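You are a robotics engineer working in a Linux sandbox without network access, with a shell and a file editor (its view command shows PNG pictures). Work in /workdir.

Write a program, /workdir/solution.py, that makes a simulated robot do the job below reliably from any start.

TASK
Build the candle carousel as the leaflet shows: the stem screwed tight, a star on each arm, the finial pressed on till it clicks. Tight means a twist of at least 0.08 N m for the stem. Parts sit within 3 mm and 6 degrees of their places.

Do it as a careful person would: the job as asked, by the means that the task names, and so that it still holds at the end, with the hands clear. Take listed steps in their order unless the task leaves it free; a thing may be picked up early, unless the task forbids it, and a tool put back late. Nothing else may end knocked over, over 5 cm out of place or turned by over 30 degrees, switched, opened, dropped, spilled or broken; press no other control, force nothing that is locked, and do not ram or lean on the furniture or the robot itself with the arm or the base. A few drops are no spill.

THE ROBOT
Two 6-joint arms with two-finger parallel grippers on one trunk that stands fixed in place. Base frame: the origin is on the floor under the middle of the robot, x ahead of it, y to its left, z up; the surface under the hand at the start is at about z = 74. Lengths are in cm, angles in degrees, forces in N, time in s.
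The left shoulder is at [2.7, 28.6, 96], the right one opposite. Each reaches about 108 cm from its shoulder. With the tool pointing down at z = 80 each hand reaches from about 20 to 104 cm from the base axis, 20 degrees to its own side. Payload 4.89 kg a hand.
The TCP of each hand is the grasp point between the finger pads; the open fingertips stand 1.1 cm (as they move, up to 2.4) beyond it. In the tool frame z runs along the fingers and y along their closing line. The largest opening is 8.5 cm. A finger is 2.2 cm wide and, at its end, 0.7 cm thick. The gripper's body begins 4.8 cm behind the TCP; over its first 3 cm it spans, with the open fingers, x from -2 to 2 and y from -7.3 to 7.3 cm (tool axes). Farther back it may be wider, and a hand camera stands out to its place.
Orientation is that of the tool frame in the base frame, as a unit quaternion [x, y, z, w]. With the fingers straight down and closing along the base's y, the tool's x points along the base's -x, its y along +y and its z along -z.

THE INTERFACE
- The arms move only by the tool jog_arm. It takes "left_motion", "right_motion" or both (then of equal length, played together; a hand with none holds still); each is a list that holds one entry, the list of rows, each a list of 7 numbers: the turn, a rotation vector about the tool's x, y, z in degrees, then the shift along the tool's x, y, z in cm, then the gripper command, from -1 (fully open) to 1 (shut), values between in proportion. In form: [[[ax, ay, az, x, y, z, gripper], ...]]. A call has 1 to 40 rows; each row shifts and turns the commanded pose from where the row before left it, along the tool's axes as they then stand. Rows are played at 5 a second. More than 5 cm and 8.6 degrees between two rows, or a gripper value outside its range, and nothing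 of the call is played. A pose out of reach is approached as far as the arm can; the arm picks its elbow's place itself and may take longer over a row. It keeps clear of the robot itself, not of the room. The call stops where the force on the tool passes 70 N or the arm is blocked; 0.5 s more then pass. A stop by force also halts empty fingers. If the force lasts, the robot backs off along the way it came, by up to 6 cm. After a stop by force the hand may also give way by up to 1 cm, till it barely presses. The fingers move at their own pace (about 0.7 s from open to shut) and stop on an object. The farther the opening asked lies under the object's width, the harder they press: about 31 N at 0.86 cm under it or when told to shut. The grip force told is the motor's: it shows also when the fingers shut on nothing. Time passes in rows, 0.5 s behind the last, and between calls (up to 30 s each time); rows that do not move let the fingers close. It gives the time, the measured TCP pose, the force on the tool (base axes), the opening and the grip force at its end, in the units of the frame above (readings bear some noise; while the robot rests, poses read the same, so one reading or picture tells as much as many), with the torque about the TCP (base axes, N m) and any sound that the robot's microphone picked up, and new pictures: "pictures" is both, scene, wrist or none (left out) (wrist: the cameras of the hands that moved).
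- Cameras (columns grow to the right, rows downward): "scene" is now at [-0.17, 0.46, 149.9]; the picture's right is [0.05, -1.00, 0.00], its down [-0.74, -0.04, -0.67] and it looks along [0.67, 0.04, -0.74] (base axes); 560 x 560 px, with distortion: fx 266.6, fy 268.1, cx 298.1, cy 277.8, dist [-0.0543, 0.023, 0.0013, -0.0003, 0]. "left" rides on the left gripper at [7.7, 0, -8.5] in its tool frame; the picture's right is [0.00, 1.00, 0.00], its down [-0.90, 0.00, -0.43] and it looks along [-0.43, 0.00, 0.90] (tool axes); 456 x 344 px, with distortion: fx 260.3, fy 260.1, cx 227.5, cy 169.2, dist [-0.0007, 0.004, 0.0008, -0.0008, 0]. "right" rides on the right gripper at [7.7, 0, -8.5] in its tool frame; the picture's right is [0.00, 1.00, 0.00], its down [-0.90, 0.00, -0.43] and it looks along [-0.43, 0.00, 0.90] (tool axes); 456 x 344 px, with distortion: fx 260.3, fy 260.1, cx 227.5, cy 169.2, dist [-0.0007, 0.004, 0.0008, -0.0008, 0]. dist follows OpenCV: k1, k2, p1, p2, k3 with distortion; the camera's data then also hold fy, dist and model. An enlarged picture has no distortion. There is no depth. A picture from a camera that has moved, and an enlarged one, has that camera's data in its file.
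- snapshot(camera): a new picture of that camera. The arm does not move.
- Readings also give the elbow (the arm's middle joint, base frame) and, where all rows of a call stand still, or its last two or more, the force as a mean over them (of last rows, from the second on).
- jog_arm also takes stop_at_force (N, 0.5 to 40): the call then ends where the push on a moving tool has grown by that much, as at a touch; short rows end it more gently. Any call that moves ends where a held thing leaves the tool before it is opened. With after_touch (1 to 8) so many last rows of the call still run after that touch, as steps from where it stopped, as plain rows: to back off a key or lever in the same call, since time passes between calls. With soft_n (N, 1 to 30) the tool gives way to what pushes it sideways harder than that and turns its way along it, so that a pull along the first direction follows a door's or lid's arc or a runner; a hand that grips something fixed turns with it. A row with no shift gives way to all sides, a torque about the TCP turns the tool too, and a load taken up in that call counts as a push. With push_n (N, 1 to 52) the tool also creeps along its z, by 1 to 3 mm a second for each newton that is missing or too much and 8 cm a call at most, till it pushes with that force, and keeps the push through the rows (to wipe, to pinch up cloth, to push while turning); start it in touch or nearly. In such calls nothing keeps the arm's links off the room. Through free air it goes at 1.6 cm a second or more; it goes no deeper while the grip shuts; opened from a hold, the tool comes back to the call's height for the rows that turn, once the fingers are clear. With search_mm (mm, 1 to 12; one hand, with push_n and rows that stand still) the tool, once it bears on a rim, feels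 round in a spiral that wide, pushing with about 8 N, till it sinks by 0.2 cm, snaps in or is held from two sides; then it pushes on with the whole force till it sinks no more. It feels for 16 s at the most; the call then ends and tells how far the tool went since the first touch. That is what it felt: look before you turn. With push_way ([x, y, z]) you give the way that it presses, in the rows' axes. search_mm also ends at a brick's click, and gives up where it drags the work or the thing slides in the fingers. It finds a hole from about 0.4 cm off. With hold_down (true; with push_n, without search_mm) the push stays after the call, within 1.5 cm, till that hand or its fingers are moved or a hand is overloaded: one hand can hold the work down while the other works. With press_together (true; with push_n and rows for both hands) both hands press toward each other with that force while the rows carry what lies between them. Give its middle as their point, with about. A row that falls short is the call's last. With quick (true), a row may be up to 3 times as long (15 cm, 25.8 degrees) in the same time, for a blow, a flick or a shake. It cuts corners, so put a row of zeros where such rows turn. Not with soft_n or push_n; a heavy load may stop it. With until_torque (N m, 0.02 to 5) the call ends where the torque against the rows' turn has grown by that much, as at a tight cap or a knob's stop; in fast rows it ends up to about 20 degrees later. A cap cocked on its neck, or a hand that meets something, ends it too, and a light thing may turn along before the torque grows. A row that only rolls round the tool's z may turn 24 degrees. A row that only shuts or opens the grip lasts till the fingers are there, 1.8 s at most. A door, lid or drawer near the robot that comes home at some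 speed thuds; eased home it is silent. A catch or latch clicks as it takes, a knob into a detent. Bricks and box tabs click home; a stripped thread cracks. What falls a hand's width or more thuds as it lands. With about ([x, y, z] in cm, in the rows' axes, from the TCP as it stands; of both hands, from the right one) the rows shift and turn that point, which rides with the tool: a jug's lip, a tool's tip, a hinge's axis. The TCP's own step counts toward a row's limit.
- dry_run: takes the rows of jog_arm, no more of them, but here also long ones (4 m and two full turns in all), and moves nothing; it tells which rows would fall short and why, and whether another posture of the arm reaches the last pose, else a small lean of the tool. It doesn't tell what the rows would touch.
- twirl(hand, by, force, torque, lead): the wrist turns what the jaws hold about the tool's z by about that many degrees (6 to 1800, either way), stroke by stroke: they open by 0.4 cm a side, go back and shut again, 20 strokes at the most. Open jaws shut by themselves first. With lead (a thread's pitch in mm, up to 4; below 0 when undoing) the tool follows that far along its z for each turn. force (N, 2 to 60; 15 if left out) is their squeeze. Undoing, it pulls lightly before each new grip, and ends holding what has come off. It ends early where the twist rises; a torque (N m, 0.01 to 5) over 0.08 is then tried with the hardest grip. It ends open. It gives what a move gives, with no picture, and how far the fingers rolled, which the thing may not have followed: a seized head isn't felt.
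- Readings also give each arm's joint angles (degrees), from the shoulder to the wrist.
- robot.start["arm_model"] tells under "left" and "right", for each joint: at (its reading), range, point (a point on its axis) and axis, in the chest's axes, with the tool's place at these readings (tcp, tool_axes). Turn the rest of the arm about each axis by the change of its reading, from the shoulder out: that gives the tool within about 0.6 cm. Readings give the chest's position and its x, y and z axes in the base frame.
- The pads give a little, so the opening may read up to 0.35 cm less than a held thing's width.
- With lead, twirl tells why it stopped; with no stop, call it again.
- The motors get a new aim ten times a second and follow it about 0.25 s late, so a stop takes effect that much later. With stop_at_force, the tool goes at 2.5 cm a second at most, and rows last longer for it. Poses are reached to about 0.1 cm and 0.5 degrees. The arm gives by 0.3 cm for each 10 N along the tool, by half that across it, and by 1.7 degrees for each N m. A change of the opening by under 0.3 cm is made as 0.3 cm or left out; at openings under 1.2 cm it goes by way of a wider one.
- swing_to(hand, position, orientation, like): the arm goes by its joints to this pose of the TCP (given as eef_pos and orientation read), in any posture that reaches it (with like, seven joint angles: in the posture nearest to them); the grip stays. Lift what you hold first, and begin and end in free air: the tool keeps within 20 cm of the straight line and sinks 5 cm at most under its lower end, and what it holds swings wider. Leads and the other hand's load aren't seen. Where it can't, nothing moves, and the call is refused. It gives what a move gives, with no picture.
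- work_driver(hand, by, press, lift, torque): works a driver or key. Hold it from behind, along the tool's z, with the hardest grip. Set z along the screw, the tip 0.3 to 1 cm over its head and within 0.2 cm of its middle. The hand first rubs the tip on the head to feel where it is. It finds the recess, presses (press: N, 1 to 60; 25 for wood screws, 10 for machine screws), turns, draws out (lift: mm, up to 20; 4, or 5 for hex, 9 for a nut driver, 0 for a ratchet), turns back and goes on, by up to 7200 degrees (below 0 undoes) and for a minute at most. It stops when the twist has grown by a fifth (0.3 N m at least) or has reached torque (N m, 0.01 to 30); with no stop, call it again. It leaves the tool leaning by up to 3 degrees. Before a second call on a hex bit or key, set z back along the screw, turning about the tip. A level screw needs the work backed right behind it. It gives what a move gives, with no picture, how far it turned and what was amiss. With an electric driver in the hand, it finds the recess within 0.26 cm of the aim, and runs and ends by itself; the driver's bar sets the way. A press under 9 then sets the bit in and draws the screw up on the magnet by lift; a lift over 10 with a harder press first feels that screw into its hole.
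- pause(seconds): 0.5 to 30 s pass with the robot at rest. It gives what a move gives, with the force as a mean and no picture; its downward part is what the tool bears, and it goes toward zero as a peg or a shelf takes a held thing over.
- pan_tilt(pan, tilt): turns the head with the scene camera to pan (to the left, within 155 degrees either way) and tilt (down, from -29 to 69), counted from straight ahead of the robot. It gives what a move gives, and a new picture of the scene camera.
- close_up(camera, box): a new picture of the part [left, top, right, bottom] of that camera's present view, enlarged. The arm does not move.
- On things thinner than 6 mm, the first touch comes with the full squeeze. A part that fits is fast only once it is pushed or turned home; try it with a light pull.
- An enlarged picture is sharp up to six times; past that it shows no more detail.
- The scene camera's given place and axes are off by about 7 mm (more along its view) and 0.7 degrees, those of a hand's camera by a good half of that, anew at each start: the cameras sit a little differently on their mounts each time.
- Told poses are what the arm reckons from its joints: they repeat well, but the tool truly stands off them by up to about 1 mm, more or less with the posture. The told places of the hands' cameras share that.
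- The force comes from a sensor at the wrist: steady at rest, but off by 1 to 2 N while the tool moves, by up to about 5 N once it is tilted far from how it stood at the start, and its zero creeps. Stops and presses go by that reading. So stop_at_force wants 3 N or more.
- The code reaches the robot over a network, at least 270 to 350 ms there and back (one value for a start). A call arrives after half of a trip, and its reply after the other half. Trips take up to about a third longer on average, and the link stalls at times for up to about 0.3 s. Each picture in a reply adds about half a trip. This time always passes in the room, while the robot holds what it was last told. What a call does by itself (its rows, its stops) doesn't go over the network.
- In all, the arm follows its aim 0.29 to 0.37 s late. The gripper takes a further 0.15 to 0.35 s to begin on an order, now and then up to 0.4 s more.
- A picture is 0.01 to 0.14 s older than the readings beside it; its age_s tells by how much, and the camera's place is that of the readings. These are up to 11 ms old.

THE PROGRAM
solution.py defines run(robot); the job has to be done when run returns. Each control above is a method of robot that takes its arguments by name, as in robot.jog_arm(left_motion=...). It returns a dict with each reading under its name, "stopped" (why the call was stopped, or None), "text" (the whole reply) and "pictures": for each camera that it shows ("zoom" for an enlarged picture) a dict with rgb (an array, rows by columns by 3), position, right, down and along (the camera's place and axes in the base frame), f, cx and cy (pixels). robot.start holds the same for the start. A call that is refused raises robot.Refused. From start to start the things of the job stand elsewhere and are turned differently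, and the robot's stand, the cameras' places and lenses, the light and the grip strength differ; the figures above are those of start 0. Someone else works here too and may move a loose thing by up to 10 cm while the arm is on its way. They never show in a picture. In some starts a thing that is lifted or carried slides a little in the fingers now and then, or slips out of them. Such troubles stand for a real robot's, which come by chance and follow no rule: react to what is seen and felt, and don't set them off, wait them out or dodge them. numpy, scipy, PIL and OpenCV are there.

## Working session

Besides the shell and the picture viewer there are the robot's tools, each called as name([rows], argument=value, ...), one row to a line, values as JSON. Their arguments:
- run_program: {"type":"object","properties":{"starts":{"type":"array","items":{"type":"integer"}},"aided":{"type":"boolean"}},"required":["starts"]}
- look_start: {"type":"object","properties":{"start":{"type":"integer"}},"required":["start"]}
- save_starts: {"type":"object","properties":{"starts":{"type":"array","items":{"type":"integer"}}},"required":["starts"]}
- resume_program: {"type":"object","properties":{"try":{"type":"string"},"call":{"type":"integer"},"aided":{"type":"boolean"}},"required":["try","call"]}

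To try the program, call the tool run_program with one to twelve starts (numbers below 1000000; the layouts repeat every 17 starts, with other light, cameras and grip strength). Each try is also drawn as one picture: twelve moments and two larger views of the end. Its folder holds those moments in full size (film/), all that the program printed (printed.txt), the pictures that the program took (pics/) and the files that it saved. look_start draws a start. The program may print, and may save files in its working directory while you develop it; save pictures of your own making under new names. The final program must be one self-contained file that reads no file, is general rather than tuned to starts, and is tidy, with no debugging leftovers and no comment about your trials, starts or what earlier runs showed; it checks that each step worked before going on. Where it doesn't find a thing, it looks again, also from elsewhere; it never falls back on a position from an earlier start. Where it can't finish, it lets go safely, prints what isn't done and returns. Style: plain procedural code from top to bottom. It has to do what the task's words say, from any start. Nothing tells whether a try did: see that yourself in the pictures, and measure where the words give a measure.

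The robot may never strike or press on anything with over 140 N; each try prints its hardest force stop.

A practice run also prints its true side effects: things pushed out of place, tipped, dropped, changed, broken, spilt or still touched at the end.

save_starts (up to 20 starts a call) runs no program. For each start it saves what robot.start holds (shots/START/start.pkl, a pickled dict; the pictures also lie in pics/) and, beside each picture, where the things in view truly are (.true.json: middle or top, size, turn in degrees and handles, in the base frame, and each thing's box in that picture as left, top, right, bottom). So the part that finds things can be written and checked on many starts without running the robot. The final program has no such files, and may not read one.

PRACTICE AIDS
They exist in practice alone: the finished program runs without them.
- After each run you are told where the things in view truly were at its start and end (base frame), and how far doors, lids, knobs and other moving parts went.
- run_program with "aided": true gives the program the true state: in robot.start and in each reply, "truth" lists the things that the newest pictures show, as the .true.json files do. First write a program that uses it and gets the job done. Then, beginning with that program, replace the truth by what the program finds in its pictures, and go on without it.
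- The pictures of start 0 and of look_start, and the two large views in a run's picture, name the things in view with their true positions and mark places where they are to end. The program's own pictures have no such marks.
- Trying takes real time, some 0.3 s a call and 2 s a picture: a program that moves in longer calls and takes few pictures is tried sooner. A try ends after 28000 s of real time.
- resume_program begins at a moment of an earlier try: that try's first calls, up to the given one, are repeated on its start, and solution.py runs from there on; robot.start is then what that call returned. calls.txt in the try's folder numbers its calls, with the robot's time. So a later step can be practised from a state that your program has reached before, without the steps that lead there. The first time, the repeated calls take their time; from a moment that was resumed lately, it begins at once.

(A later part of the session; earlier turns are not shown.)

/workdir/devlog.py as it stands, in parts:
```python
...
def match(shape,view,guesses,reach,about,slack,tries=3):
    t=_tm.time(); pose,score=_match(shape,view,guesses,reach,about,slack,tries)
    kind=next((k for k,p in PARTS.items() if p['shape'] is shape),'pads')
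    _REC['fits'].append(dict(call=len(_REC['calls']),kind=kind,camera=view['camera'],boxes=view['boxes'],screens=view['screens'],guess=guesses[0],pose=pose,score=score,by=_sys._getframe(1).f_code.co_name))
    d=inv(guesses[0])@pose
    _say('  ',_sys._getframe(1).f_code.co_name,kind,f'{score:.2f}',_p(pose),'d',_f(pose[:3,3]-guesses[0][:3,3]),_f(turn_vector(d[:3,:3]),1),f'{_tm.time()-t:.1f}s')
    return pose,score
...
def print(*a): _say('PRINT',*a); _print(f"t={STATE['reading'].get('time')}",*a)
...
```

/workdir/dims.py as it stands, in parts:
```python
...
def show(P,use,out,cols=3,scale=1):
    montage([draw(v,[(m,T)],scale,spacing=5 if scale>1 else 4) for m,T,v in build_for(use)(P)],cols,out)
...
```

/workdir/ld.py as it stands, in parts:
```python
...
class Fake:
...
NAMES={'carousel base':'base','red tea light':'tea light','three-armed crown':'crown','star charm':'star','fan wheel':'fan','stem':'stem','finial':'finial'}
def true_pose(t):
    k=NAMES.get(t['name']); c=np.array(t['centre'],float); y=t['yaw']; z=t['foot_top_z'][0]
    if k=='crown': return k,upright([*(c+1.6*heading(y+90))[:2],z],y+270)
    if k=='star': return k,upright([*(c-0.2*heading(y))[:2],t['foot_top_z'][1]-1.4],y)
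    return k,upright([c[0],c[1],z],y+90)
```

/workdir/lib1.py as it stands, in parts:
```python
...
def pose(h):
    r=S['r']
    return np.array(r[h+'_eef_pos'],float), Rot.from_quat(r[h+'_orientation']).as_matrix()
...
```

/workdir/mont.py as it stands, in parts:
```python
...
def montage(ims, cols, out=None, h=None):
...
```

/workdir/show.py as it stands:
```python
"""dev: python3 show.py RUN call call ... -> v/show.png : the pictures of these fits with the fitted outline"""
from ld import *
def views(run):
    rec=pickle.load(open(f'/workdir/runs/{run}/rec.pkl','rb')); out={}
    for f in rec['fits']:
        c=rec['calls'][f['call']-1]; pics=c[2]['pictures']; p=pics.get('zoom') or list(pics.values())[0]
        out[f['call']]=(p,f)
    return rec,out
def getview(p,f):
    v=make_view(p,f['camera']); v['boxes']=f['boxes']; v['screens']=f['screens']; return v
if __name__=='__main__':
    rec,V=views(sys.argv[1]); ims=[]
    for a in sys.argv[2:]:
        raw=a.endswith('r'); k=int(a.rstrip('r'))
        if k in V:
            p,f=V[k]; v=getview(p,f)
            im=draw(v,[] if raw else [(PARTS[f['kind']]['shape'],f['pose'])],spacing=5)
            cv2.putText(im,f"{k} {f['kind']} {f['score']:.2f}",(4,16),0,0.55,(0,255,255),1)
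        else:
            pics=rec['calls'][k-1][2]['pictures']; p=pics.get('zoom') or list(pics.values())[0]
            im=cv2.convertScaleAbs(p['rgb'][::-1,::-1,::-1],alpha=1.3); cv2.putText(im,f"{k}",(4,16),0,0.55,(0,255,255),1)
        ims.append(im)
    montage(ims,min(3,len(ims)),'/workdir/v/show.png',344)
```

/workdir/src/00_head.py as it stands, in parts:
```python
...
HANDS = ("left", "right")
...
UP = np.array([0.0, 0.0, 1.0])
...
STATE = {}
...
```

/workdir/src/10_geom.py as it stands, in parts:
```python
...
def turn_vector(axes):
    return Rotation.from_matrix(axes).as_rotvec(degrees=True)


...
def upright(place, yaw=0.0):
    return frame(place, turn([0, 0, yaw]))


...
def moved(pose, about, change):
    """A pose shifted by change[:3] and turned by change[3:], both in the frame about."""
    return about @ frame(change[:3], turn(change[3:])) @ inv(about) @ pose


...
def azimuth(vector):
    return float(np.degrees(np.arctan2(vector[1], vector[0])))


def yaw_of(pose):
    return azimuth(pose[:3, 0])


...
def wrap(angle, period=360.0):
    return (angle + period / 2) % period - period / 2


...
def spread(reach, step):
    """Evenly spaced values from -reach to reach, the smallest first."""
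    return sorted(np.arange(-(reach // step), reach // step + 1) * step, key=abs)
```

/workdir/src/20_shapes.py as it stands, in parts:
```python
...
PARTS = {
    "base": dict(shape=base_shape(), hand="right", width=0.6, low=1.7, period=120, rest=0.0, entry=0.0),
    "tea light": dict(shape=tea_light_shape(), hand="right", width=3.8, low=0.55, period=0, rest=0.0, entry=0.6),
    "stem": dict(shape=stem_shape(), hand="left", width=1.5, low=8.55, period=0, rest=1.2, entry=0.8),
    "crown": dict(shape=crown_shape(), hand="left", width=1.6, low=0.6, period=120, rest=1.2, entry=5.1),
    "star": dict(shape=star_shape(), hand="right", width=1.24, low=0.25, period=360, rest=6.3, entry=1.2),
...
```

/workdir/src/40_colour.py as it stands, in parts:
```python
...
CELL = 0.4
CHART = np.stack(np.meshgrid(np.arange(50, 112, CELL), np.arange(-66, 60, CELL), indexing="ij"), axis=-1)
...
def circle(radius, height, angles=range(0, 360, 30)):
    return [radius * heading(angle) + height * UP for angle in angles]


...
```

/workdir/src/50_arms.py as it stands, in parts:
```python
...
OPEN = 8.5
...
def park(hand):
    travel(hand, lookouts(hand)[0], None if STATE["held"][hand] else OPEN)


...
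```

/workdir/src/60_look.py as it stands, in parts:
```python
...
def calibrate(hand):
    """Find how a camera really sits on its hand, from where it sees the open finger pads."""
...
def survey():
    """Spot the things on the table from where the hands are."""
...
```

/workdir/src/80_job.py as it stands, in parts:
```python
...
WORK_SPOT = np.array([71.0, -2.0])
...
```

View /workdir/v/show.png

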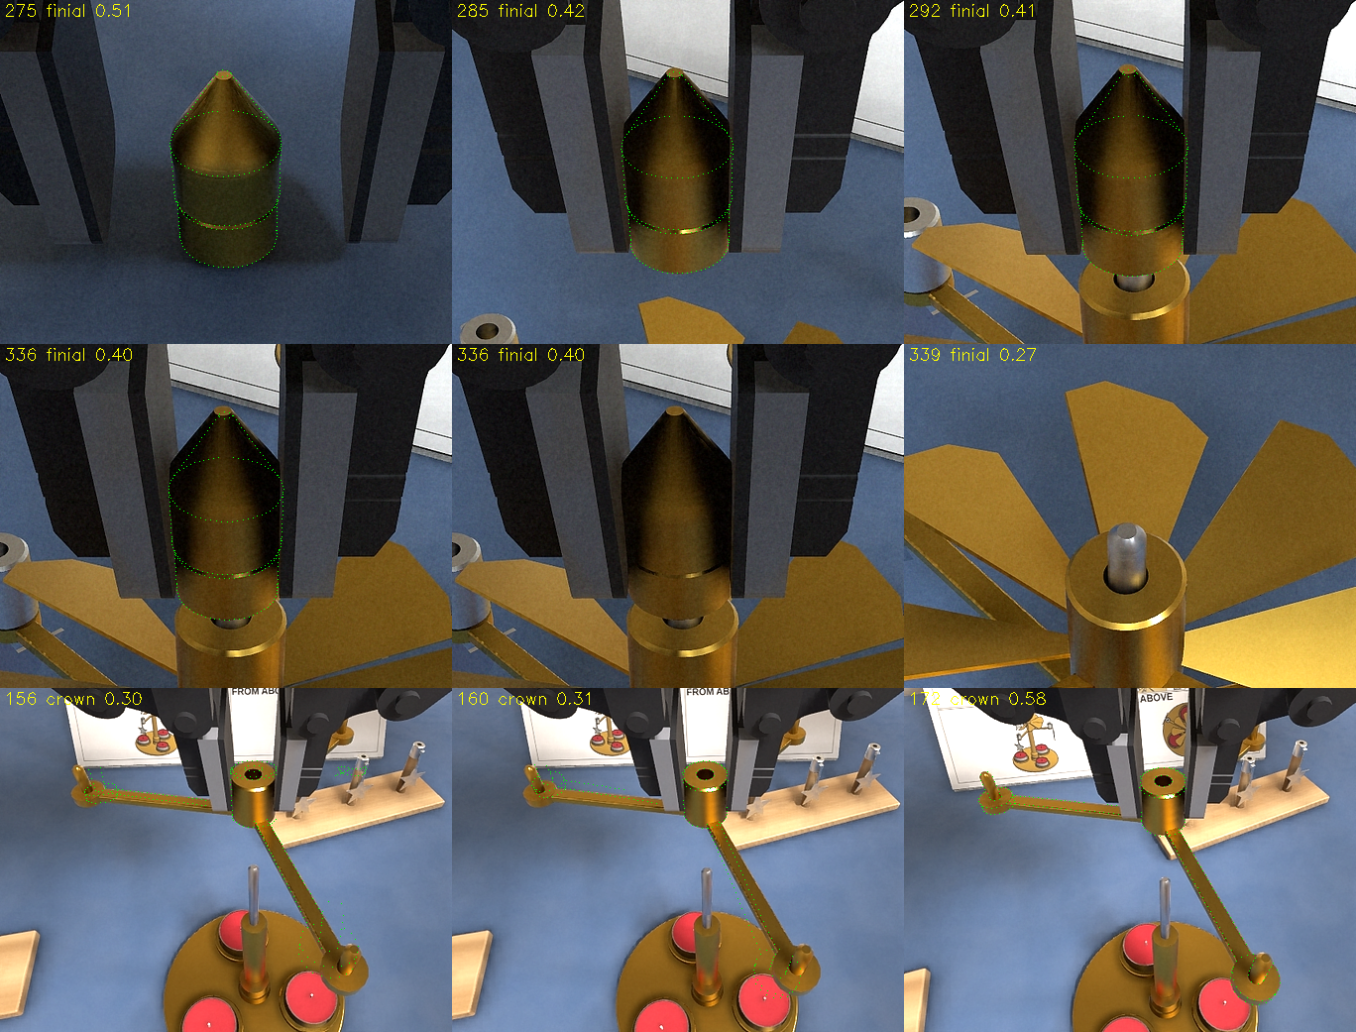

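```bash
cd /workdir && cat > t_truth.py <<'EOF'
from show import *
for run in sys.argv[2:]:
    rec,V=views(run)
    for k,(p,f) in V.items():
        if sys.argv[1] not in (f['kind'],f['by'],'all'): continue
        tr=rec['calls'][k-1][2].get('truth') or []
        c=[(t,true_pose(t)[1]) for t in tr if NAMES.get(t['name'])==f['kind']]
        if not c: print(k,f['kind'],'no truth'); continue
        t,T=min(c,key=lambda q:norm(q[1][:3,3]-f['pose'][:3,3]))
        per=PARTS[f['kind']]['period'] or 1e-6
        print(k,f['by'][:8],f['kind'],f"{f['score']:.2f}",'fit-true',f['pose'][:3,3]-T[:3,3],f"{wrap(yaw_of(f['pose'])-yaw_of(T),per):.1f}",'guess-true',f['guess'][:3,3]-T[:3,3],f"{wrap(yaw_of(f['guess'])-yaw_of(T),per):.1f}",t.get('size'),{a:b for a,b in t.items() if a not in('name','centre','size','yaw','box','foot_top_z','boxes')})
EOF
python3 t_truth.py measure_load 014_start0 014_start1 | cut -c1-190
```

```text
47 measure_ tea light 0.71 fit-true [ 0.   -0.    0.07] 0.0 guess-true [-0.01  0.06  0.08] 0.0 [3.8, 3.8, 1.5] {'tilt': 0}
51 measure_ tea light 0.77 fit-true [ 0.04 -0.    0.1 ] 0.0 guess-true [ 0.02 -0.01  0.11] -0.0 [3.8, 3.8, 1.5] {'tilt': 0}
68 measure_ tea light 0.76 fit-true [0.01 0.09 0.1 ] -0.0 guess-true [0.03 0.07 0.12] 0.0 [3.8, 3.8, 1.5] {'tilt': 0}
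72 measure_ tea light 0.76 fit-true [0.07 0.05 0.11] -0.0 guess-true [0.05 0.04 0.12] 0.0 [3.8, 3.8, 1.5] {'tilt': 0}
89 measure_ tea light 0.76 fit-true [0.06 0.09 0.11] 0.0 guess-true [0.09 0.05 0.14] 0.0 [3.8, 3.8, 1.5] {'tilt': 0}
96 measure_ tea light 0.78 fit-true [0.04 0.08 0.11] -0.0 guess-true [0.03 0.07 0.12] -0.0 [3.8, 3.8, 1.5] {'tilt': 0}
127 measure_ stem 0.69 fit-true [ 0.04 -0.14 -0.09] 0.0 guess-true [ 0.04 -0.13 -0.03] 0.0 [2.2, 2.2, 15.1] {'tilt': 0}
132 measure_ stem 0.68 fit-true [ 0.01 -0.06 -0.1 ] -0.0 guess-true [ 0.08 -0.11 -0.12] 0.0 [2.2, 2.2, 15.1] {'tilt': 0}
156 measure_ crown 0.30 fit-true [-0.31  0.06  0.16] -6.6 guess-true [ 0.02  0.02 -0.01] -7.0 [12.3, 10.8, 1.8] {'tilt': 0}
160 measure_ crown 0.31 fit-true [ 0.21 -0.04 -0.17] -4.6 guess-true [ 0.05  0.01 -0.06] -7.4 [12.3, 10.8, 1.8] {'tilt': 0}
167 measure_ crown 0.62 fit-true [-0.07 -0.02  0.05] -0.4 guess-true [ 0.1  -0.08 -0.06] -4.7 [12.3, 10.8, 1.8] {'tilt': 1}
172 measure_ crown 0.58 fit-true [-0.04 -0.06  0.03] -0.4 guess-true [-0.05 -0.05  0.03] -0.6 [12.3, 10.8, 1.8] {'tilt': 1}
175 measure_ crown 0.59 fit-true [-0.04 -0.06 -0.07] -0.5 guess-true [-0.02 -0.07 -0.07] -0.4 [12.3, 10.8, 1.8] {'tilt': 0}
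193 measure_ star 0.59 fit-true [0.06 0.06 0.01] -0.1 guess-true [0.12 0.03 0.02] 5.0 [1.6, 3.4, 5.6] {'tilt': 1}
200 measure_ star 0.59 fit-true [-0.02 -0.05  0.  ] 0.4 guess-true [-0.02 -0.05  0.  ] 0.3 [1.6, 3.4, 5.6] {'tilt': 0}
214 measure_ star 0.60 fit-true [ 0.04  0.06 -0.01] -0.3 guess-true [0.05 0.04 0.  ] -0.8 [1.6, 3.4, 5.6] {'tilt': 0}
218 measure_ star 0.64 fit-true [ 0.02  0.01 -0.05] 0.4 guess-true [ 0.02  0.01 -0.05] 0.3 [1.6, 3.4, 5.6] {'tilt': 0}
222 measure_ star 0.59 fit-true [ 0.03 -0.02  0.02] -0.2 guess-true [ 0.03 -0.03  0.03] -0.0 [1.6, 3.4, 5.6] {'tilt': 1}
226 measure_ star 0.65 fit-true [ 0.04 -0.03 -0.06] 0.2 guess-true [ 0.04 -0.03 -0.06] 0.1 [1.6, 3.4, 5.6] {'tilt': 0}
244 measure_ star 0.58 fit-true [-0.03  0.05 -0.05] 0.1 guess-true [-0.11  0.04 -0.07] 0.5 [1.6, 3.4, 5.6] {'tilt': 0}
247 measure_ star 0.62 fit-true [ 0.02  0.   -0.06] -0.3 guess-true [ 0.01  0.   -0.06] -0.6 [1.6, 3.4, 5.6] {'tilt': 0}
263 measure_ fan 0.68 fit-true [-0.07 -0.07 -0.03] -0.1 guess-true [-0.06 -0.06 -0.03] -0.2 [9.6, 9.6, 2.4] {'tilt': 0}
266 measure_ fan 0.68 fit-true [-0.05 -0.02 -0.02] -0.6 guess-true [-0.05 -0.01 -0.02] -0.6 [9.6, 9.6, 2.4] {'tilt': 0}
285 measure_ finial 0.42 fit-true [ 0.34  0.19 -0.31] -0.0 guess-true [ 0.03  0.06 -0.01] -0.0 [1.5, 1.5, 2.6] {'tilt': 0}
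292 measure_ finial 0.41 fit-true [ 0.55  0.2  -0.41] -0.0 guess-true [ 0.46  0.16 -0.31] -0.0 [1.5, 1.5, 2.6] {'tilt': 2}
297 measure_ finial 0.42 fit-true [ 0.6   0.13 -0.3 ] 0.0 guess-true [ 0.56  0.12 -0.28] 0.0 [1.5, 1.5, 2.6] {'tilt': 3}
304 measure_ finial 0.41 fit-true [ 0.5   0.17 -0.38] -0.0 guess-true [ 0.54  0.18 -0.41] 0.0 [1.5, 1.5, 2.6] {'tilt': 2}
309 measure_ finial 0.42 fit-true [ 0.61  0.19 -0.38] 0.0 guess-true [ 0.59  0.18 -0.36] 0.0 [1.5, 1.5, 2.6] {'tilt': 3}
316 measure_ finial 0.40 fit-true [ 0.53  0.15 -0.27] 0.0 guess-true [ 0.55  0.16 -0.3 ] -0.0 [1.5, 1.5, 2.6] {'tilt': 3}
321 measure_ finial 0.41 fit-true [ 0.52  0.16 -0.29] -0.0 guess-true [ 0.5   0.15 -0.27] -0.0 [1.5, 1.5, 2.6] {'tilt': 2}
324 measure_ finial 0.40 fit-true [ 0.53  0.15 -0.28] 0.0 guess-true [ 0.54  0.16 -0.29] 0.0 [1.5, 1.5, 2.6] {'tilt': 3}
329 measure_ finial 0.42 fit-true [ 0.59  0.19 -0.31] 0.0 guess-true [ 0.57  0.18 -0.3 ] 0.0 [1.5, 1.5, 2.6] {'tilt': 3}
336 measure_ finial 0.40 fit-true [ 0.53  0.18 -0.32] -0.0 guess-true [ 0.54  0.19 -0.32] 0.0 [1.5, 1.5, 2.6] {'tilt': 3}
38 measure_ tea light 0.73 fit-true [0.06 0.02 0.06] -0.0 guess-true [ 0.05 -0.02  0.05] -0.0 [3.8, 3.8, 1.5] {'tilt': 0}
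45 measure_ tea light 0.77 fit-true [ 0.05 -0.03 -0.01] 0.0 guess-true [ 0.03 -0.03  0.  ] -0.0 [3.8, 3.8, 1.5] {'tilt': 0}
62 measure_ tea light 0.74 fit-true [0.08 0.   0.04] -0.0 guess-true [ 0.11 -0.02  0.06] -0.0 [3.8, 3.8, 1.5] {'tilt': 0}
69 measure_ tea light 0.76 fit-true [0.03 0.03 0.05] -0.0 guess-true [0.01 0.03 0.06] -0.0 [3.8, 3.8, 1.5] {'tilt': 0}
85 measure_ tea light 0.75 fit-true [ 0.01  0.03 -0.01] -0.0 guess-true [ 0.02  0.01 -0.01] 0.0 [3.8, 3.8, 1.5] {'tilt': 0}
92 measure_ tea light 0.76 fit-true [0.04 0.04 0.03] 0.0 guess-true [0.02 0.04 0.03] -0.0 [3.8, 3.8, 1.5] {'tilt': 0}
127 measure_ stem 0.72 fit-true [ 0.07  0.06 -0.26] 0.0 guess-true [ 0.02  0.09 -0.13] 0.0 [2.2, 2.2, 15.1] {'tilt': 0}
134 measure_ stem 0.67 fit-true [ 0.03  0.05 -0.26] -0.0 guess-true [ 0.18 -0.01 -0.29] 0.0 [2.2, 2.2, 15.1] {'tilt': 0}
165 measure_ crown 0.62 fit-true [-0.    0.02 -0.19] -0.2 guess-true [ 0.01  0.01 -0.19] -0.1 [12.3, 10.8, 1.8] {'tilt': 0}
171 measure_ crown 0.64 fit-true [ 0.03  0.04 -0.16] 0.4 guess-true [ 0.03  0.03 -0.17] 0.7 [12.3, 10.8, 1.8] {'tilt': 0}
186 measure_ star 0.56 fit-true [ 0.   -0.06 -0.1 ] -0.3 guess-true [ 0.   -0.1  -0.11] 0.8 [1.6, 3.4, 5.6] {'tilt': 1}
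193 measure_ star 0.60 fit-true [ 0.03 -0.05 -0.01] -0.1 guess-true [ 0.03 -0.05 -0.01] -0.2 [1.6, 3.4, 5.6] {'tilt': 0}
211 measure_ star 0.59 fit-true [-0.   -0.02 -0.06] -0.3 guess-true [-0.05  0.01 -0.05] 0.6 [1.6, 3.4, 5.6] {'tilt': 0}
218 measure_ star 0.58 fit-true [-0.   -0.04 -0.12] -0.4 guess-true [ 0.01 -0.03 -0.13] -0.3 [1.6, 3.4, 5.6] {'tilt': 0}
236 measure_ star 0.58 fit-true [ 0.   -0.01 -0.06] -0.6 guess-true [ 0.02  0.02 -0.03] -0.7 [1.6, 3.4, 5.6] {'tilt': 1}
240 measure_ star 0.64 fit-true [-0.06  0.03 -0.1 ] 0.1 guess-true [-0.05  0.02 -0.09] -0.1 [1.6, 3.4, 5.6] {'tilt': 0}
244 measure_ star 0.58 fit-true [ 0.03 -0.    0.02] -0.2 guess-true [0.03 0.02 0.01] -0.0 [1.6, 3.4, 5.6] {'tilt': 0}
251 measure_ star 0.63 fit-true [ 0.02  0.06 -0.08] -0.4 guess-true [ 0.02  0.05 -0.07] -0.6 [1.6, 3.4, 5.6] {'tilt': 0}
268 measure_ fan 0.70 fit-true [ 0.01 -0.04 -0.1 ] -0.1 guess-true [ 0.05 -0.06 -0.11] -0.2 [9.6, 9.6, 2.4] {'tilt': 0}
273 measure_ fan 0.70 fit-true [0.13 0.07 0.18] -0.7 guess-true [0.04 0.09 0.18] -5.6 [9.6, 9.6, 2.4] {'tilt': 3}
291 measure_ finial 0.43 fit-true [-0.11 -0.03  0.13] 0.0 guess-true [ 0.09  0.   -0.09] 0.0 [1.5, 1.5, 2.6] {'tilt': 0}
298 measure_ finial 0.42 fit-true [-0.09 -0.07  0.19] -0.0 guess-true [-0.09 -0.07  0.18] 0.0 [1.5, 1.5, 2.6] {'tilt': 2}
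303 measure_ finial 0.44 fit-true [-0.15 -0.1   0.17] 0.0 guess-true [-0.17 -0.11  0.19] 0.0 [1.5, 1.5, 2.6] {'tilt': 2}
310 measure_ finial 0.42 fit-true [-0.11 -0.07  0.2 ] -0.0 guess-true [-0.1  -0.07  0.19] 0.0 [1.5, 1.5, 2.6] {'tilt': 2}
315 measure_ finial 0.43 fit-true [-0.17 -0.02  0.2 ] -0.0 guess-true [-0.17 -0.02  0.2 ] -0.0 [1.5, 1.5, 2.6] {'tilt': 2}
322 measure_ finial 0.42 fit-true [-0.12 -0.03  0.2 ] 0.0 guess-true [-0.12 -0.03  0.2 ] -0.0 [1.5, 1.5, 2.6] {'tilt': 2}
327 measure_ finial 0.43 fit-true [-0.15 -0.02  0.16] 0.0 guess-true [-0.16 -0.03  0.17] -0.0 [1.5, 1.5, 2.6] {'tilt': 1}
334 measure_ finial 0.42 fit-true [-0.11 -0.03  0.2 ] -0.0 guess-true [-0.09 -0.02  0.19] 0.0 [1.5, 1.5, 2.6] {'tilt': 2}
```

```bash
cd /workdir && python3 show.py 014_start0 192 213 221 243 247 251 214 218 226; python3 t_truth.py sight 014_start0 014_start1 | grep -v "tea l" | cut -c1-130 | grep "crown\|base" | head -60; grep -n "fan" runs/014_start1/log.txt | cut -c1-150; sed -n '163,170p' runs/014_start1/log.txt | cut -c1-150
```

```text
12 sight base 0.68 fit-true [0.05 0.05 0.04] -0.1 guess-true [0.3 0.4 0. ] -1.0 [14.2, 14.2, 2.7] {'tilt': 0}
15 sight base 0.07 fit-true [-6.63  0.9   0.07] 4.4 guess-true [-6.65  0.75  0.04] -0.1 [14.2, 14.2, 2.7] {'tilt': 0}
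21 sight base 0.68 fit-true [-0.01  0.04  0.  ] -0.2 guess-true [0.4 0.3 0. ] -0.1 [14.2, 14.2, 2.7] {'tilt': 0}
24 sight base 0.62 fit-true [0.02 0.03 0.04] -0.2 guess-true [-0.01  0.04  0.  ] -0.2 [14.2, 14.2, 2.7] {'tilt': 0}
33 sight base 0.63 fit-true [ 0.04 -0.01  0.02] 0.4 guess-true [ 0.02 -0.04  0.  ] 0.8 [14.2, 14.2, 2.7] {'tilt': 0}
46 sight base 0.65 fit-true [ 0.02 -0.01  0.03] 0.4 guess-true [ 0.04 -0.01  0.02] 0.4 [14.2, 14.2, 2.7] {'tilt': 0}
67 sight base 0.64 fit-true [0.04 0.04 0.01] 0.4 guess-true [ 0.02 -0.01  0.03] 0.4 [14.2, 14.2, 2.7] {'tilt': 0}
88 sight base 0.62 fit-true [ 0.05 -0.01  0.02] 0.4 guess-true [0.04 0.04 0.01] 0.4 [14.2, 14.2, 2.7] {'tilt': 0}
104 sight base 0.64 fit-true [0.05 0.   0.02] 0.1 guess-true [-0.   0.5  0. ] 0.4 [14.2, 14.2, 2.7] {'tilt': 0}
107 sight base 0.61 fit-true [ 0.02 -0.04  0.  ] 0.3 guess-true [0.05 0.   0.02] 0.1 [14.2, 14.2, 2.7] {'tilt': 0}
116 sight base 0.66 fit-true [0.04 0.02 0.01] 0.3 guess-true [-0.02  0.02  0.02] 0.1 [14.2, 14.2, 2.7] {'tilt': 0}
126 sight base 0.65 fit-true [-0.05 -0.02 -0.01] 0.4 guess-true [0.04 0.02 0.01] 0.3 [14.2, 14.2, 2.7] {'tilt': 0}
136 sight base 0.62 fit-true [-0.02  0.01 -0.  ] 0.3 guess-true [-0.05 -0.02 -0.01] 0.4 [14.2, 14.2, 2.7] {'tilt': 0}
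147 sight crown 0.63 fit-true [ 0.   -0.04 -0.06] 0.1 guess-true [ 0.   -0.12  0.  ] -3.0 [12.3, 10.8, 1.8] {'tilt': 0}
150 sight crown 0.59 fit-true [ 0.02  0.01 -0.04] 0.0 guess-true [ 0.   -0.04 -0.06] 0.1 [12.3, 10.8, 1.8] {'tilt': 0}
154 sight base 0.58 fit-true [-0.04  0.03 -0.06] 0.4 guess-true [-0.02  0.01 -0.  ] 0.3 [14.2, 14.2, 2.7] {'tilt': 0}
158 sight base 0.58 fit-true [ 0.02  0.04 -0.08] 0.4 guess-true [-0.04  0.01 -0.06] 0.4 [14.2, 14.2, 2.7] {'tilt': 0}
170 sight base 0.60 fit-true [-0.05 -0.02 -0.07] 0.4 guess-true [ 0.01  0.03 -0.08] 0.4 [14.2, 14.2, 2.7] {'tilt': 0}
178 sight crown 0.58 fit-true [-0.04 -0.03 -0.06] -0.4 guess-true [-0.03 -0.06 -0.07] -0.6 [12.3, 10.8, 1.8] {'tilt': 0}
192 sight crown 0.60 fit-true [-0.07 -0.03 -0.02] -0.5 guess-true [-0.04 -0.03 -0.06] -0.4 [12.3, 10.8, 1.8] {'tilt': 0}
203 sight crown 0.62 fit-true [ 0.01 -0.03  0.45] -0.9 guess-true [-0.07 -0.03  0.38] -0.5 [12.3, 10.8, 1.8] {'tilt': 3}
213 sight crown 0.31 fit-true [0.01 0.07 0.51] -1.7 guess-true [ 0.01 -0.03  0.45] -0.9 [12.3, 10.8, 1.8] {'tilt': 3}
221 sight crown 0.33 fit-true [ 0.09 -0.07  0.44] 0.3 guess-true [0.01 0.1  0.41] -0.7 [12.3, 10.8, 1.8] {'tilt': 3}
229 sight crown 0.54 fit-true [ 0.14 -0.02  0.42] -0.7 guess-true [ 0.09 -0.1   0.54] -0.7 [12.3, 10.8, 1.8] {'tilt': 3}
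243 sight crown 0.34 fit-true [-0.06 -0.01  0.55] -1.7 guess-true [ 0.14 -0.02  0.42] -0.7 [12.3, 10.8, 1.8] {'tilt': 3}
250 sight crown 0.51 fit-true [-0.05  0.2  -0.05] -0.4 guess-true [-0.06  0.02  0.15] -0.7 [12.3, 10.8, 1.8] {'tilt': 0}
261 sight base 0.55 fit-true [-0.01 -0.01 -0.02] 0.4 guess-true [-0.05 -0.03 -0.07] 0.4 [14.2, 14.2, 2.7] {'tilt': 0}
283 sight base 0.54 fit-true [ 0.07  0.08 -0.01] 0.2 guess-true [-0.02 -0.02 -0.02] 0.4 [14.2, 14.2, 2.7] {'tilt': 0}
295 sight base 0.55 fit-true [0.08 0.04 0.04] 0.2 guess-true [ 0.08  0.09 -0.01] 0.2 [14.2, 14.2, 2.7] {'tilt': 0}
307 sight base 0.55 fit-true [0.08 0.06 0.03] 0.2 guess-true [0.09 0.05 0.05] 0.2 [14.2, 14.2, 2.7] {'tilt': 0}
319 sight base 0.55 fit-true [0.07 0.07 0.03] 0.2 guess-true [0.09 0.06 0.03] 0.2 [14.2, 14.2, 2.7] {'tilt': 0}
327 sight base 0.54 fit-true [0.03 0.03 0.03] 0.2 guess-true [0.07 0.07 0.03] 0.2 [14.2, 14.2, 2.7] {'tilt': 0}
12 sight base 0.67 fit-true [ 0.02 -0.05 -0.07] -0.1 guess-true [-0.3 -0.2  0. ] 4.0 [14.2, 14.2, 2.7] {'tilt': 0}
15 sight base 0.61 fit-true [ 0.02 -0.01 -0.07] -0.1 guess-true [ 0.02 -0.05 -0.07] -0.1 [14.2, 14.2, 2.7] {'tilt': 0}
24 sight base 0.63 fit-true [ 0.03 -0.04 -0.05] -0.3 guess-true [-0.   -0.05 -0.07] -0.1 [14.2, 14.2, 2.7] {'tilt': 0}
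37 sight base 0.63 fit-true [ 0.03 -0.04 -0.03] -0.3 guess-true [ 0.03 -0.04 -0.05] -0.3 [14.2, 14.2, 2.7] {'tilt': 0}
61 sight base 0.62 fit-true [ 0.05 -0.06 -0.05] -0.4 guess-true [ 0.03 -0.04 -0.03] -0.3 [14.2, 14.2, 2.7] {'tilt': 0}
84 sight base 0.62 fit-true [ 0.02 -0.03 -0.08] -0.3 guess-true [ 0.05 -0.06 -0.05] -0.4 [14.2, 14.2, 2.7] {'tilt': 0}
100 sight base 0.62 fit-true [ 0.02 -0.05 -0.05] -0.1 guess-true [-0.  0.  0.] -0.3 [14.2, 14.2, 2.7] {'tilt': 0}
103 sight base 0.64 fit-true [-0.01 -0.05 -0.07] -0.4 guess-true [ 0.02 -0.05 -0.05] -0.1 [14.2, 14.2, 2.7] {'tilt': 0}
112 sight base 0.63 fit-true [-0.    0.03 -0.03] -0.4 guess-true [-0.07 -0.   -0.05] -0.1 [14.2, 14.2, 2.7] {'tilt': 0}
126 sight base 0.65 fit-true [-0.03  0.1  -0.14] -0.2 guess-true [-0.    0.03 -0.03] -0.4 [14.2, 14.2, 2.7] {'tilt': 0}
138 sight base 0.62 fit-true [-0.    0.12 -0.13] -0.2 guess-true [-0.03  0.1  -0.14] -0.2 [14.2, 14.2, 2.7] {'tilt': 0}
152 sight crown 0.62 fit-true [-0.05  0.09 -0.15] 0.4 guess-true [-0.29  0.37  0.  ] 3.0 [12.3, 10.8, 1.8] {'tilt': 0}
155 sight crown 0.64 fit-true [-0.03  0.1  -0.19] 0.4 guess-true [-0.05  0.09 -0.15] 0.4 [12.3, 10.8, 1.8] {'tilt': 0}
163 sight base 0.57 fit-true [-0.02  0.08 -0.16] -0.2 guess-true [-0.    0.12 -0.13] -0.2 [14.2, 14.2, 2.7] {'tilt': 0}
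174 sight crown 0.59 fit-true [ 0.05  0.05 -0.19] 0.4 guess-true [ 0.07  0.01 -0.16] 0.8 [12.3, 10.8, 1.8] {'tilt': 0}
185 sight crown 0.59 fit-true [-0.04 -0.12 -0.12] 0.1 guess-true [ 0.05  0.05 -0.19] 0.4 [12.3, 10.8, 1.8] {'tilt': 0}
196 sight crown 0.63 fit-true [ 0.01 -0.09  0.39] 0.4 guess-true [-0.04 -0.12  0.28] 0.1 [12.3, 10.8, 1.8] {'tilt': 3}
210 sight crown 0.46 fit-true [ 0.03 -0.09  0.42] 0.1 guess-true [ 0.01 -0.09  0.39] 0.4 [12.3, 10.8, 1.8] {'tilt': 3}
221 sight crown 0.53 fit-true [ 0.02 -0.08  0.49] 0.0 guess-true [-0.07 -0.09  0.52] 0.1 [12.3, 10.8, 1.8] {'tilt': 4}
235 sight crown 0.39 fit-true [ 0.02 -0.1   0.59] 0.0 guess-true [ 0.02 -0.08  0.49] 0.0 [12.3, 10.8, 1.8] {'tilt': 4}
243 sight crown 0.35 fit-true [ 0.09 -0.11 -0.07] 0.1 guess-true [ 0.12 -0.1   0.09] 0.0 [12.3, 10.8, 1.8] {'tilt': 0}
254 sight crown 0.52 fit-true [ 0.12 -0.03 -0.02] -0.4 guess-true [ 0.09 -0.11 -0.07] 0.1 [12.3, 10.8, 1.8] {'tilt': 0}
266 sight base 0.56 fit-true [-0.08  0.06 -0.16] -0.2 guess-true [-0.02  0.08 -0.16] -0.2 [14.2, 14.2, 2.7] {'tilt': 0}
289 sight base 0.53 fit-true [ 0.    0.05 -0.08] -0.5 guess-true [-0.09  0.05 -0.16] -0.2 [14.2, 14.2, 2.7] {'tilt': 0}
301 sight base 0.49 fit-true [-0.03  0.01 -0.01] 0.3 guess-true [ 0.01  0.06 -0.08] -0.5 [14.2, 14.2, 2.7] {'tilt': 0}
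313 sight base 0.50 fit-true [-0.06  0.04 -0.07] -0.4 guess-true [-0.03  0.01 -0.01] 0.3 [14.2, 14.2, 2.7] {'tilt': 0}
325 sight base 0.51 fit-true [-0.06  0.02 -0.05] -0.5 guess-true [-0.05  0.04 -0.06] -0.4 [14.2, 14.2, 2.7] {'tilt': 0}
338 sight base 0.51 fit-true [-0.03 -0.01  0.02] 0.2 guess-true [-0.05  0.02 -0.05] -0.5 [14.2, 14.2, 2.7] {'tilt': 0}
5:[10|6.7] survey sta(94.2 -33.0) sta(94.4 -26.0) sta(94.6 -19.0) bas(87.6 -5.6) tea(83.6 -28.8) tea(72.4 -14.0) tea(85.2 -19.2) fan(94.8 34.4) ste(87
58:[98|156.6] survey sta(94.2 -32.6) sta(94.4 -25.6) sta(94.6 -18.6) bas(78.4 -4.4) fan(94.8 34.4) ste(87.6 13.6) cro(90.8 23.2) fin(94.0 -41.6)
157:[256|528.7] choose_grasp fan att (0 -15 -4)
158:[258|531.1]    sight fan 0.75 (95.25 34.16 75.02) yaw -20.7 tilt 0.1 d (0.45 -0.24 -0.18) (-0.0 0.1 -20.7) 0.7s
159:[258|531.1] choose_grasp fan att (2 -15 6)
160:[261|536.2]    sight fan 0.73 (95.31 34.15 75.03) yaw -20.8 tilt 0.1 d (0.06 -0.01 0.01) (0.0 0.0 -0.1) 0.4s
164:[268|545.6]    measure_load fan 0.70 (74.61 -7.44 94.20) yaw -50.1 tilt 0.4 d (-0.04 0.02 0.01) (0.0 -0.0 0.1) 1.1s
167:[273|559.7]    measure_load fan 0.70 (74.83 -7.53 87.28) yaw -45.7 tilt 2.6 d (0.09 -0.02 0.01) (1.4 -1.7 4.9) 1.0s
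168:[273|559.7] is_seated fan True d (0.13 0.02 0.04) tilt 2.6 dyaw 4.8
170:[276|564.5]    sight fan 0.73 (74.76 -7.55 87.26) yaw -45.2 tilt 0.1 d (0.07 0.01 0.02) (-0.2 0.1 5.3) 0.8s
171:[276|564.5] is_seated fan True d (0.07 0.01 0.02) tilt 0.1 dyaw 5.3
[266|545.6]    sight base 0.56 (74.72 -7.54 73.84) yaw -4.2 tilt 0.1 d (-0.06 -0.01 0.00) (0.0 -0.0 -0.0) 0.7s
[268|545.6]    measure_load fan 0.70 (74.61 -7.44 94.20) yaw -50.1 tilt 0.4 d (-0.04 0.02 0.01) (0.0 -0.0 0.1) 1.1s
[271|554.4] home_in miss (0.015 -0.015 -0.014)
[272|559.7]     jog_arm l (74.45 -7.42 91.16) F (0.2 1.1 1.1) gap 1.47 stopped in row 22 (left hand): the force on the tool changed by as much as was 
[273|559.7]    measure_load fan 0.70 (74.83 -7.53 87.28) yaw -45.7 tilt 2.6 d (0.09 -0.02 0.01) (1.4 -1.7 4.9) 1.0s
[273|559.7] is_seated fan True d (0.13 0.02 0.04) tilt 2.6 dyaw 4.8
[274|562.7] set_fingers 2.5 -> 2.53 F(-0.2 0.8 0.4)
[276|564.5]    sight fan 0.73 (74.76 -7.55 87.26) yaw -45.2 tilt 0.1 d (0.07 0.01 0.02) (-0.2 0.1 5.3) 0.8s
```

View /workdir/v/show.png

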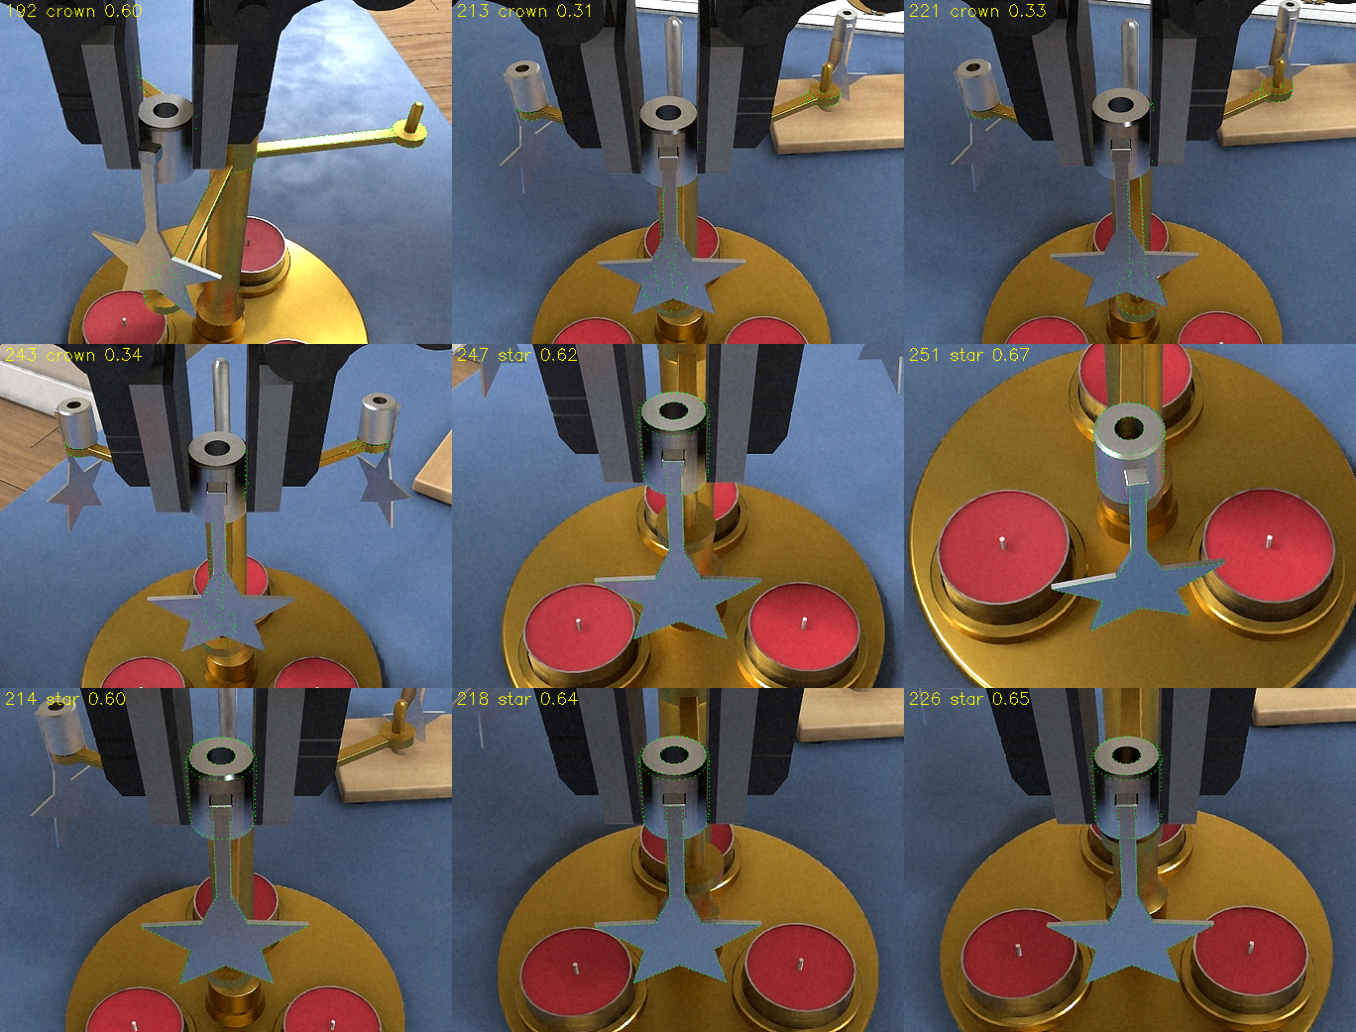

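```bash
cd /workdir && cat > t_load.py <<'EOF'
from show import *
def fit(kind,view,pose,closing_w,sx):
    part=PARTS[kind]
    closing = pose[:3, :3].T @ closing_w
    about = upright((part["low"] + 0.6) * UP, azimuth(closing) - 90)
    guesses=[moved(pose, pose @ about, [0, 0, drop, 0, tip, yaw]) for tip in spread(20, 4) for yaw in spread(12 if part["period"] else 0, 4) for drop in (0,-0.4)]
    slack = [sx, 0.05, 1, 1, 10, 4 if part["period"] else 0]
    return match(part["shape"], view, guesses, 0.9, about, slack)
for run in sys.argv[1:]:
    rec,V=views(run); last=None
    for k,(p,f) in V.items():
        if f['by']!='measure_load': 
            if f['kind'] not in('base','crown') : last=None
            continue
        if last==f['kind']: continue
        last=f['kind']
        v=getview(p,f); t0=time.time()
        out=[fit(f['kind'],v,f['guess'],f['boxes'][0][0][:3,1],sx) for sx in (0.003,1)]
        print(k,f['kind'],*[f"{s:.2f} {T[:3,3]-f['guess'][:3,3]} {turn_vector((inv(f['guess'])@T)[:3,:3])} |" for T,s in out],f'{time.time()-t0:.1f}')
EOF
python3 t_load.py 014_start0 014_start1
```

```text
47 tea light 0.71 [ 0.02 -0.06 -0.02] [-0.13 -0.08 -0.  ] | 0.71 [ 0.01 -0.06 -0.02] [-0.13 -0.07  0.  ] | 0.9
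68 tea light 0.75 [-0.01  0.03 -0.03] [ 0.   -0.03 -0.  ] | 0.76 [-0.02  0.02 -0.02] [-0.    0.06  0.  ] | 0.8
89 tea light 0.75 [-0.01  0.04 -0.04] [ 0.17  0.07 -0.  ] | 0.76 [-0.03  0.03 -0.03] [0.12 0.16 0.  ] | 0.8
127 stem 0.69 [-0.02 -0.   -0.03] [-0.01  0.29  0.  ] | 0.69 [-0.   -0.01 -0.07] [0.04 0.5  0.  ] | 0.6
156 crown 0.57 [ 0.   -0.   -0.01] [-0.05  0.06  7.16] | 0.57 [-0.01 -0.   -0.  ] [0.04 0.08 7.12] | 2.2
193 star 0.59 [-0.06  0.01 -0.03] [ 0.23  0.42 -5.12] | 0.59 [-0.06  0.03 -0.02] [ 0.19  0.54 -5.08] | 1.9
214 star 0.60 [-0.    0.02 -0.02] [-0.46 -0.    0.63] | 0.60 [-0.01  0.02 -0.02] [-0.46  0.03  0.63] | 2.0
244 star 0.58 [ 0.06  0.03 -0.01] [-0.22  0.01 -0.38] | 0.58 [0.07 0.01 0.02] [-0.21  0.22 -0.42] | 1.7
263 fan 0.68 [-0.   -0.01 -0.  ] [-0.03  0.02  0.04] | 0.68 [-0.01 -0.    0.  ] [-0.03  0.02  0.05] | 2.2
285 finial 0.38 [0.02 0.02 0.01] [-0.09  0.14  0.  ] | 0.40 [ 0.26  0.11 -0.3 ] [ 1.91  6.92 -0.  ] | 0.5
38 tea light 0.73 [-0.01  0.03  0.01] [0.11 0.11 0.  ] | 0.73 [0.   0.04 0.01] [0.11 0.05 0.  ] | 0.7
62 tea light 0.73 [-0.01  0.03 -0.03] [ 0.05  0.02 -0.  ] | 0.74 [-0.03  0.02 -0.02] [0.02 0.09 0.  ] | 0.7
85 tea light 0.74 [-0.    0.01 -0.01] [ 0.36  0.05 -0.  ] | 0.75 [-0.02  0.01 -0.  ] [ 0.38  0.12 -0.  ] | 0.7
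127 stem 0.69 [-0.01 -0.02 -0.02] [ 0.22  0.16 -0.01] | 0.72 [ 0.05 -0.04 -0.12] [ 0.38  0.75 -0.01] | 0.6
165 crown 0.62 [ 0.    0.01 -0.01] [-0.03 -0.09 -0.21] | 0.62 [-0.01  0.01 -0.  ] [ 0.08  0.05 -0.17] | 2.4
186 star 0.56 [-0.01  0.01 -0.02] [ 0.28 -0.53 -1.12] | 0.56 [0.   0.04 0.01] [ 0.24 -0.3  -1.14] | 2.1
211 star 0.59 [ 0.04 -0.02 -0.01] [ 0.25  0.22 -0.94] | 0.59 [ 0.05 -0.02 -0.02] [ 0.27  0.15 -0.95] | 2.1
236 star 0.58 [-0.03 -0.01 -0.05] [-0.19 -0.12  0.11] | 0.58 [-0.02 -0.03 -0.03] [-0.19  0.03  0.1 ] | 2.3
268 fan 0.66 [ 0.    0.01 -0.03] [ 0.03 -0.03  0.13] | 0.70 [-0.04  0.02  0.01] [ 0.03 -0.04  0.15] | 3.4
291 finial 0.40 [-0. -0. -0.] [-0.04  0.02 -0.  ] | 0.43 [-0.2  -0.04  0.21] [ 1.51 -1.06  0.01] | 0.9
```

```bash
cd /workdir && cat > t_free.py <<'EOF'
from show import *
ims=[]
for run,k in (('014_start0',17),('014_start0',100),('014_start1',8),('014_start1',96)):
    rec=pickle.load(open(f'runs/{run}/rec.pkl','rb'))
    while rec['calls'][k][0]!='snapshot': k+=1
    f=[f for f in rec['fits'] if f['kind']=='pads']
    STATE.update(robot=Fake(rec,0),reading=rec['start'],asked=dict.fromkeys(HANDS, OPEN), held=dict.fromkeys(HANDS),mount={}, loose=[], base=None, built=[], tight=False)
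    for h in HANDS: park(h); calibrate(h)
    STATE['robot'].k=k; STATE['reading']=[c[2] for c in rec['calls'][:k] if 'left_eef_pos' in c[2]][-1]
    survey()
    im=np.dstack([STATE['bare']*255]*3).astype(np.uint8)
    for n,p in STATE['loose']:
        c=((p[:2,3]-CHART[0,0])/CELL).astype(int); cv2.circle(im,(int(c[1]),int(c[0])),2,(0,0,255),-1)
    c=((WORK_SPOT-CHART[0,0])/CELL).astype(int); cv2.circle(im,(int(c[1]),int(c[0])),18,(0,200,0),1)
    ims.append(cv2.resize(im[::-1,::-1],None,fx=2,fy=2,interpolation=cv2.INTER_NEAREST))
montage(ims,2,'v/show.png',310)
EOF
python3 t_free.py
```

```text
(no output)
```

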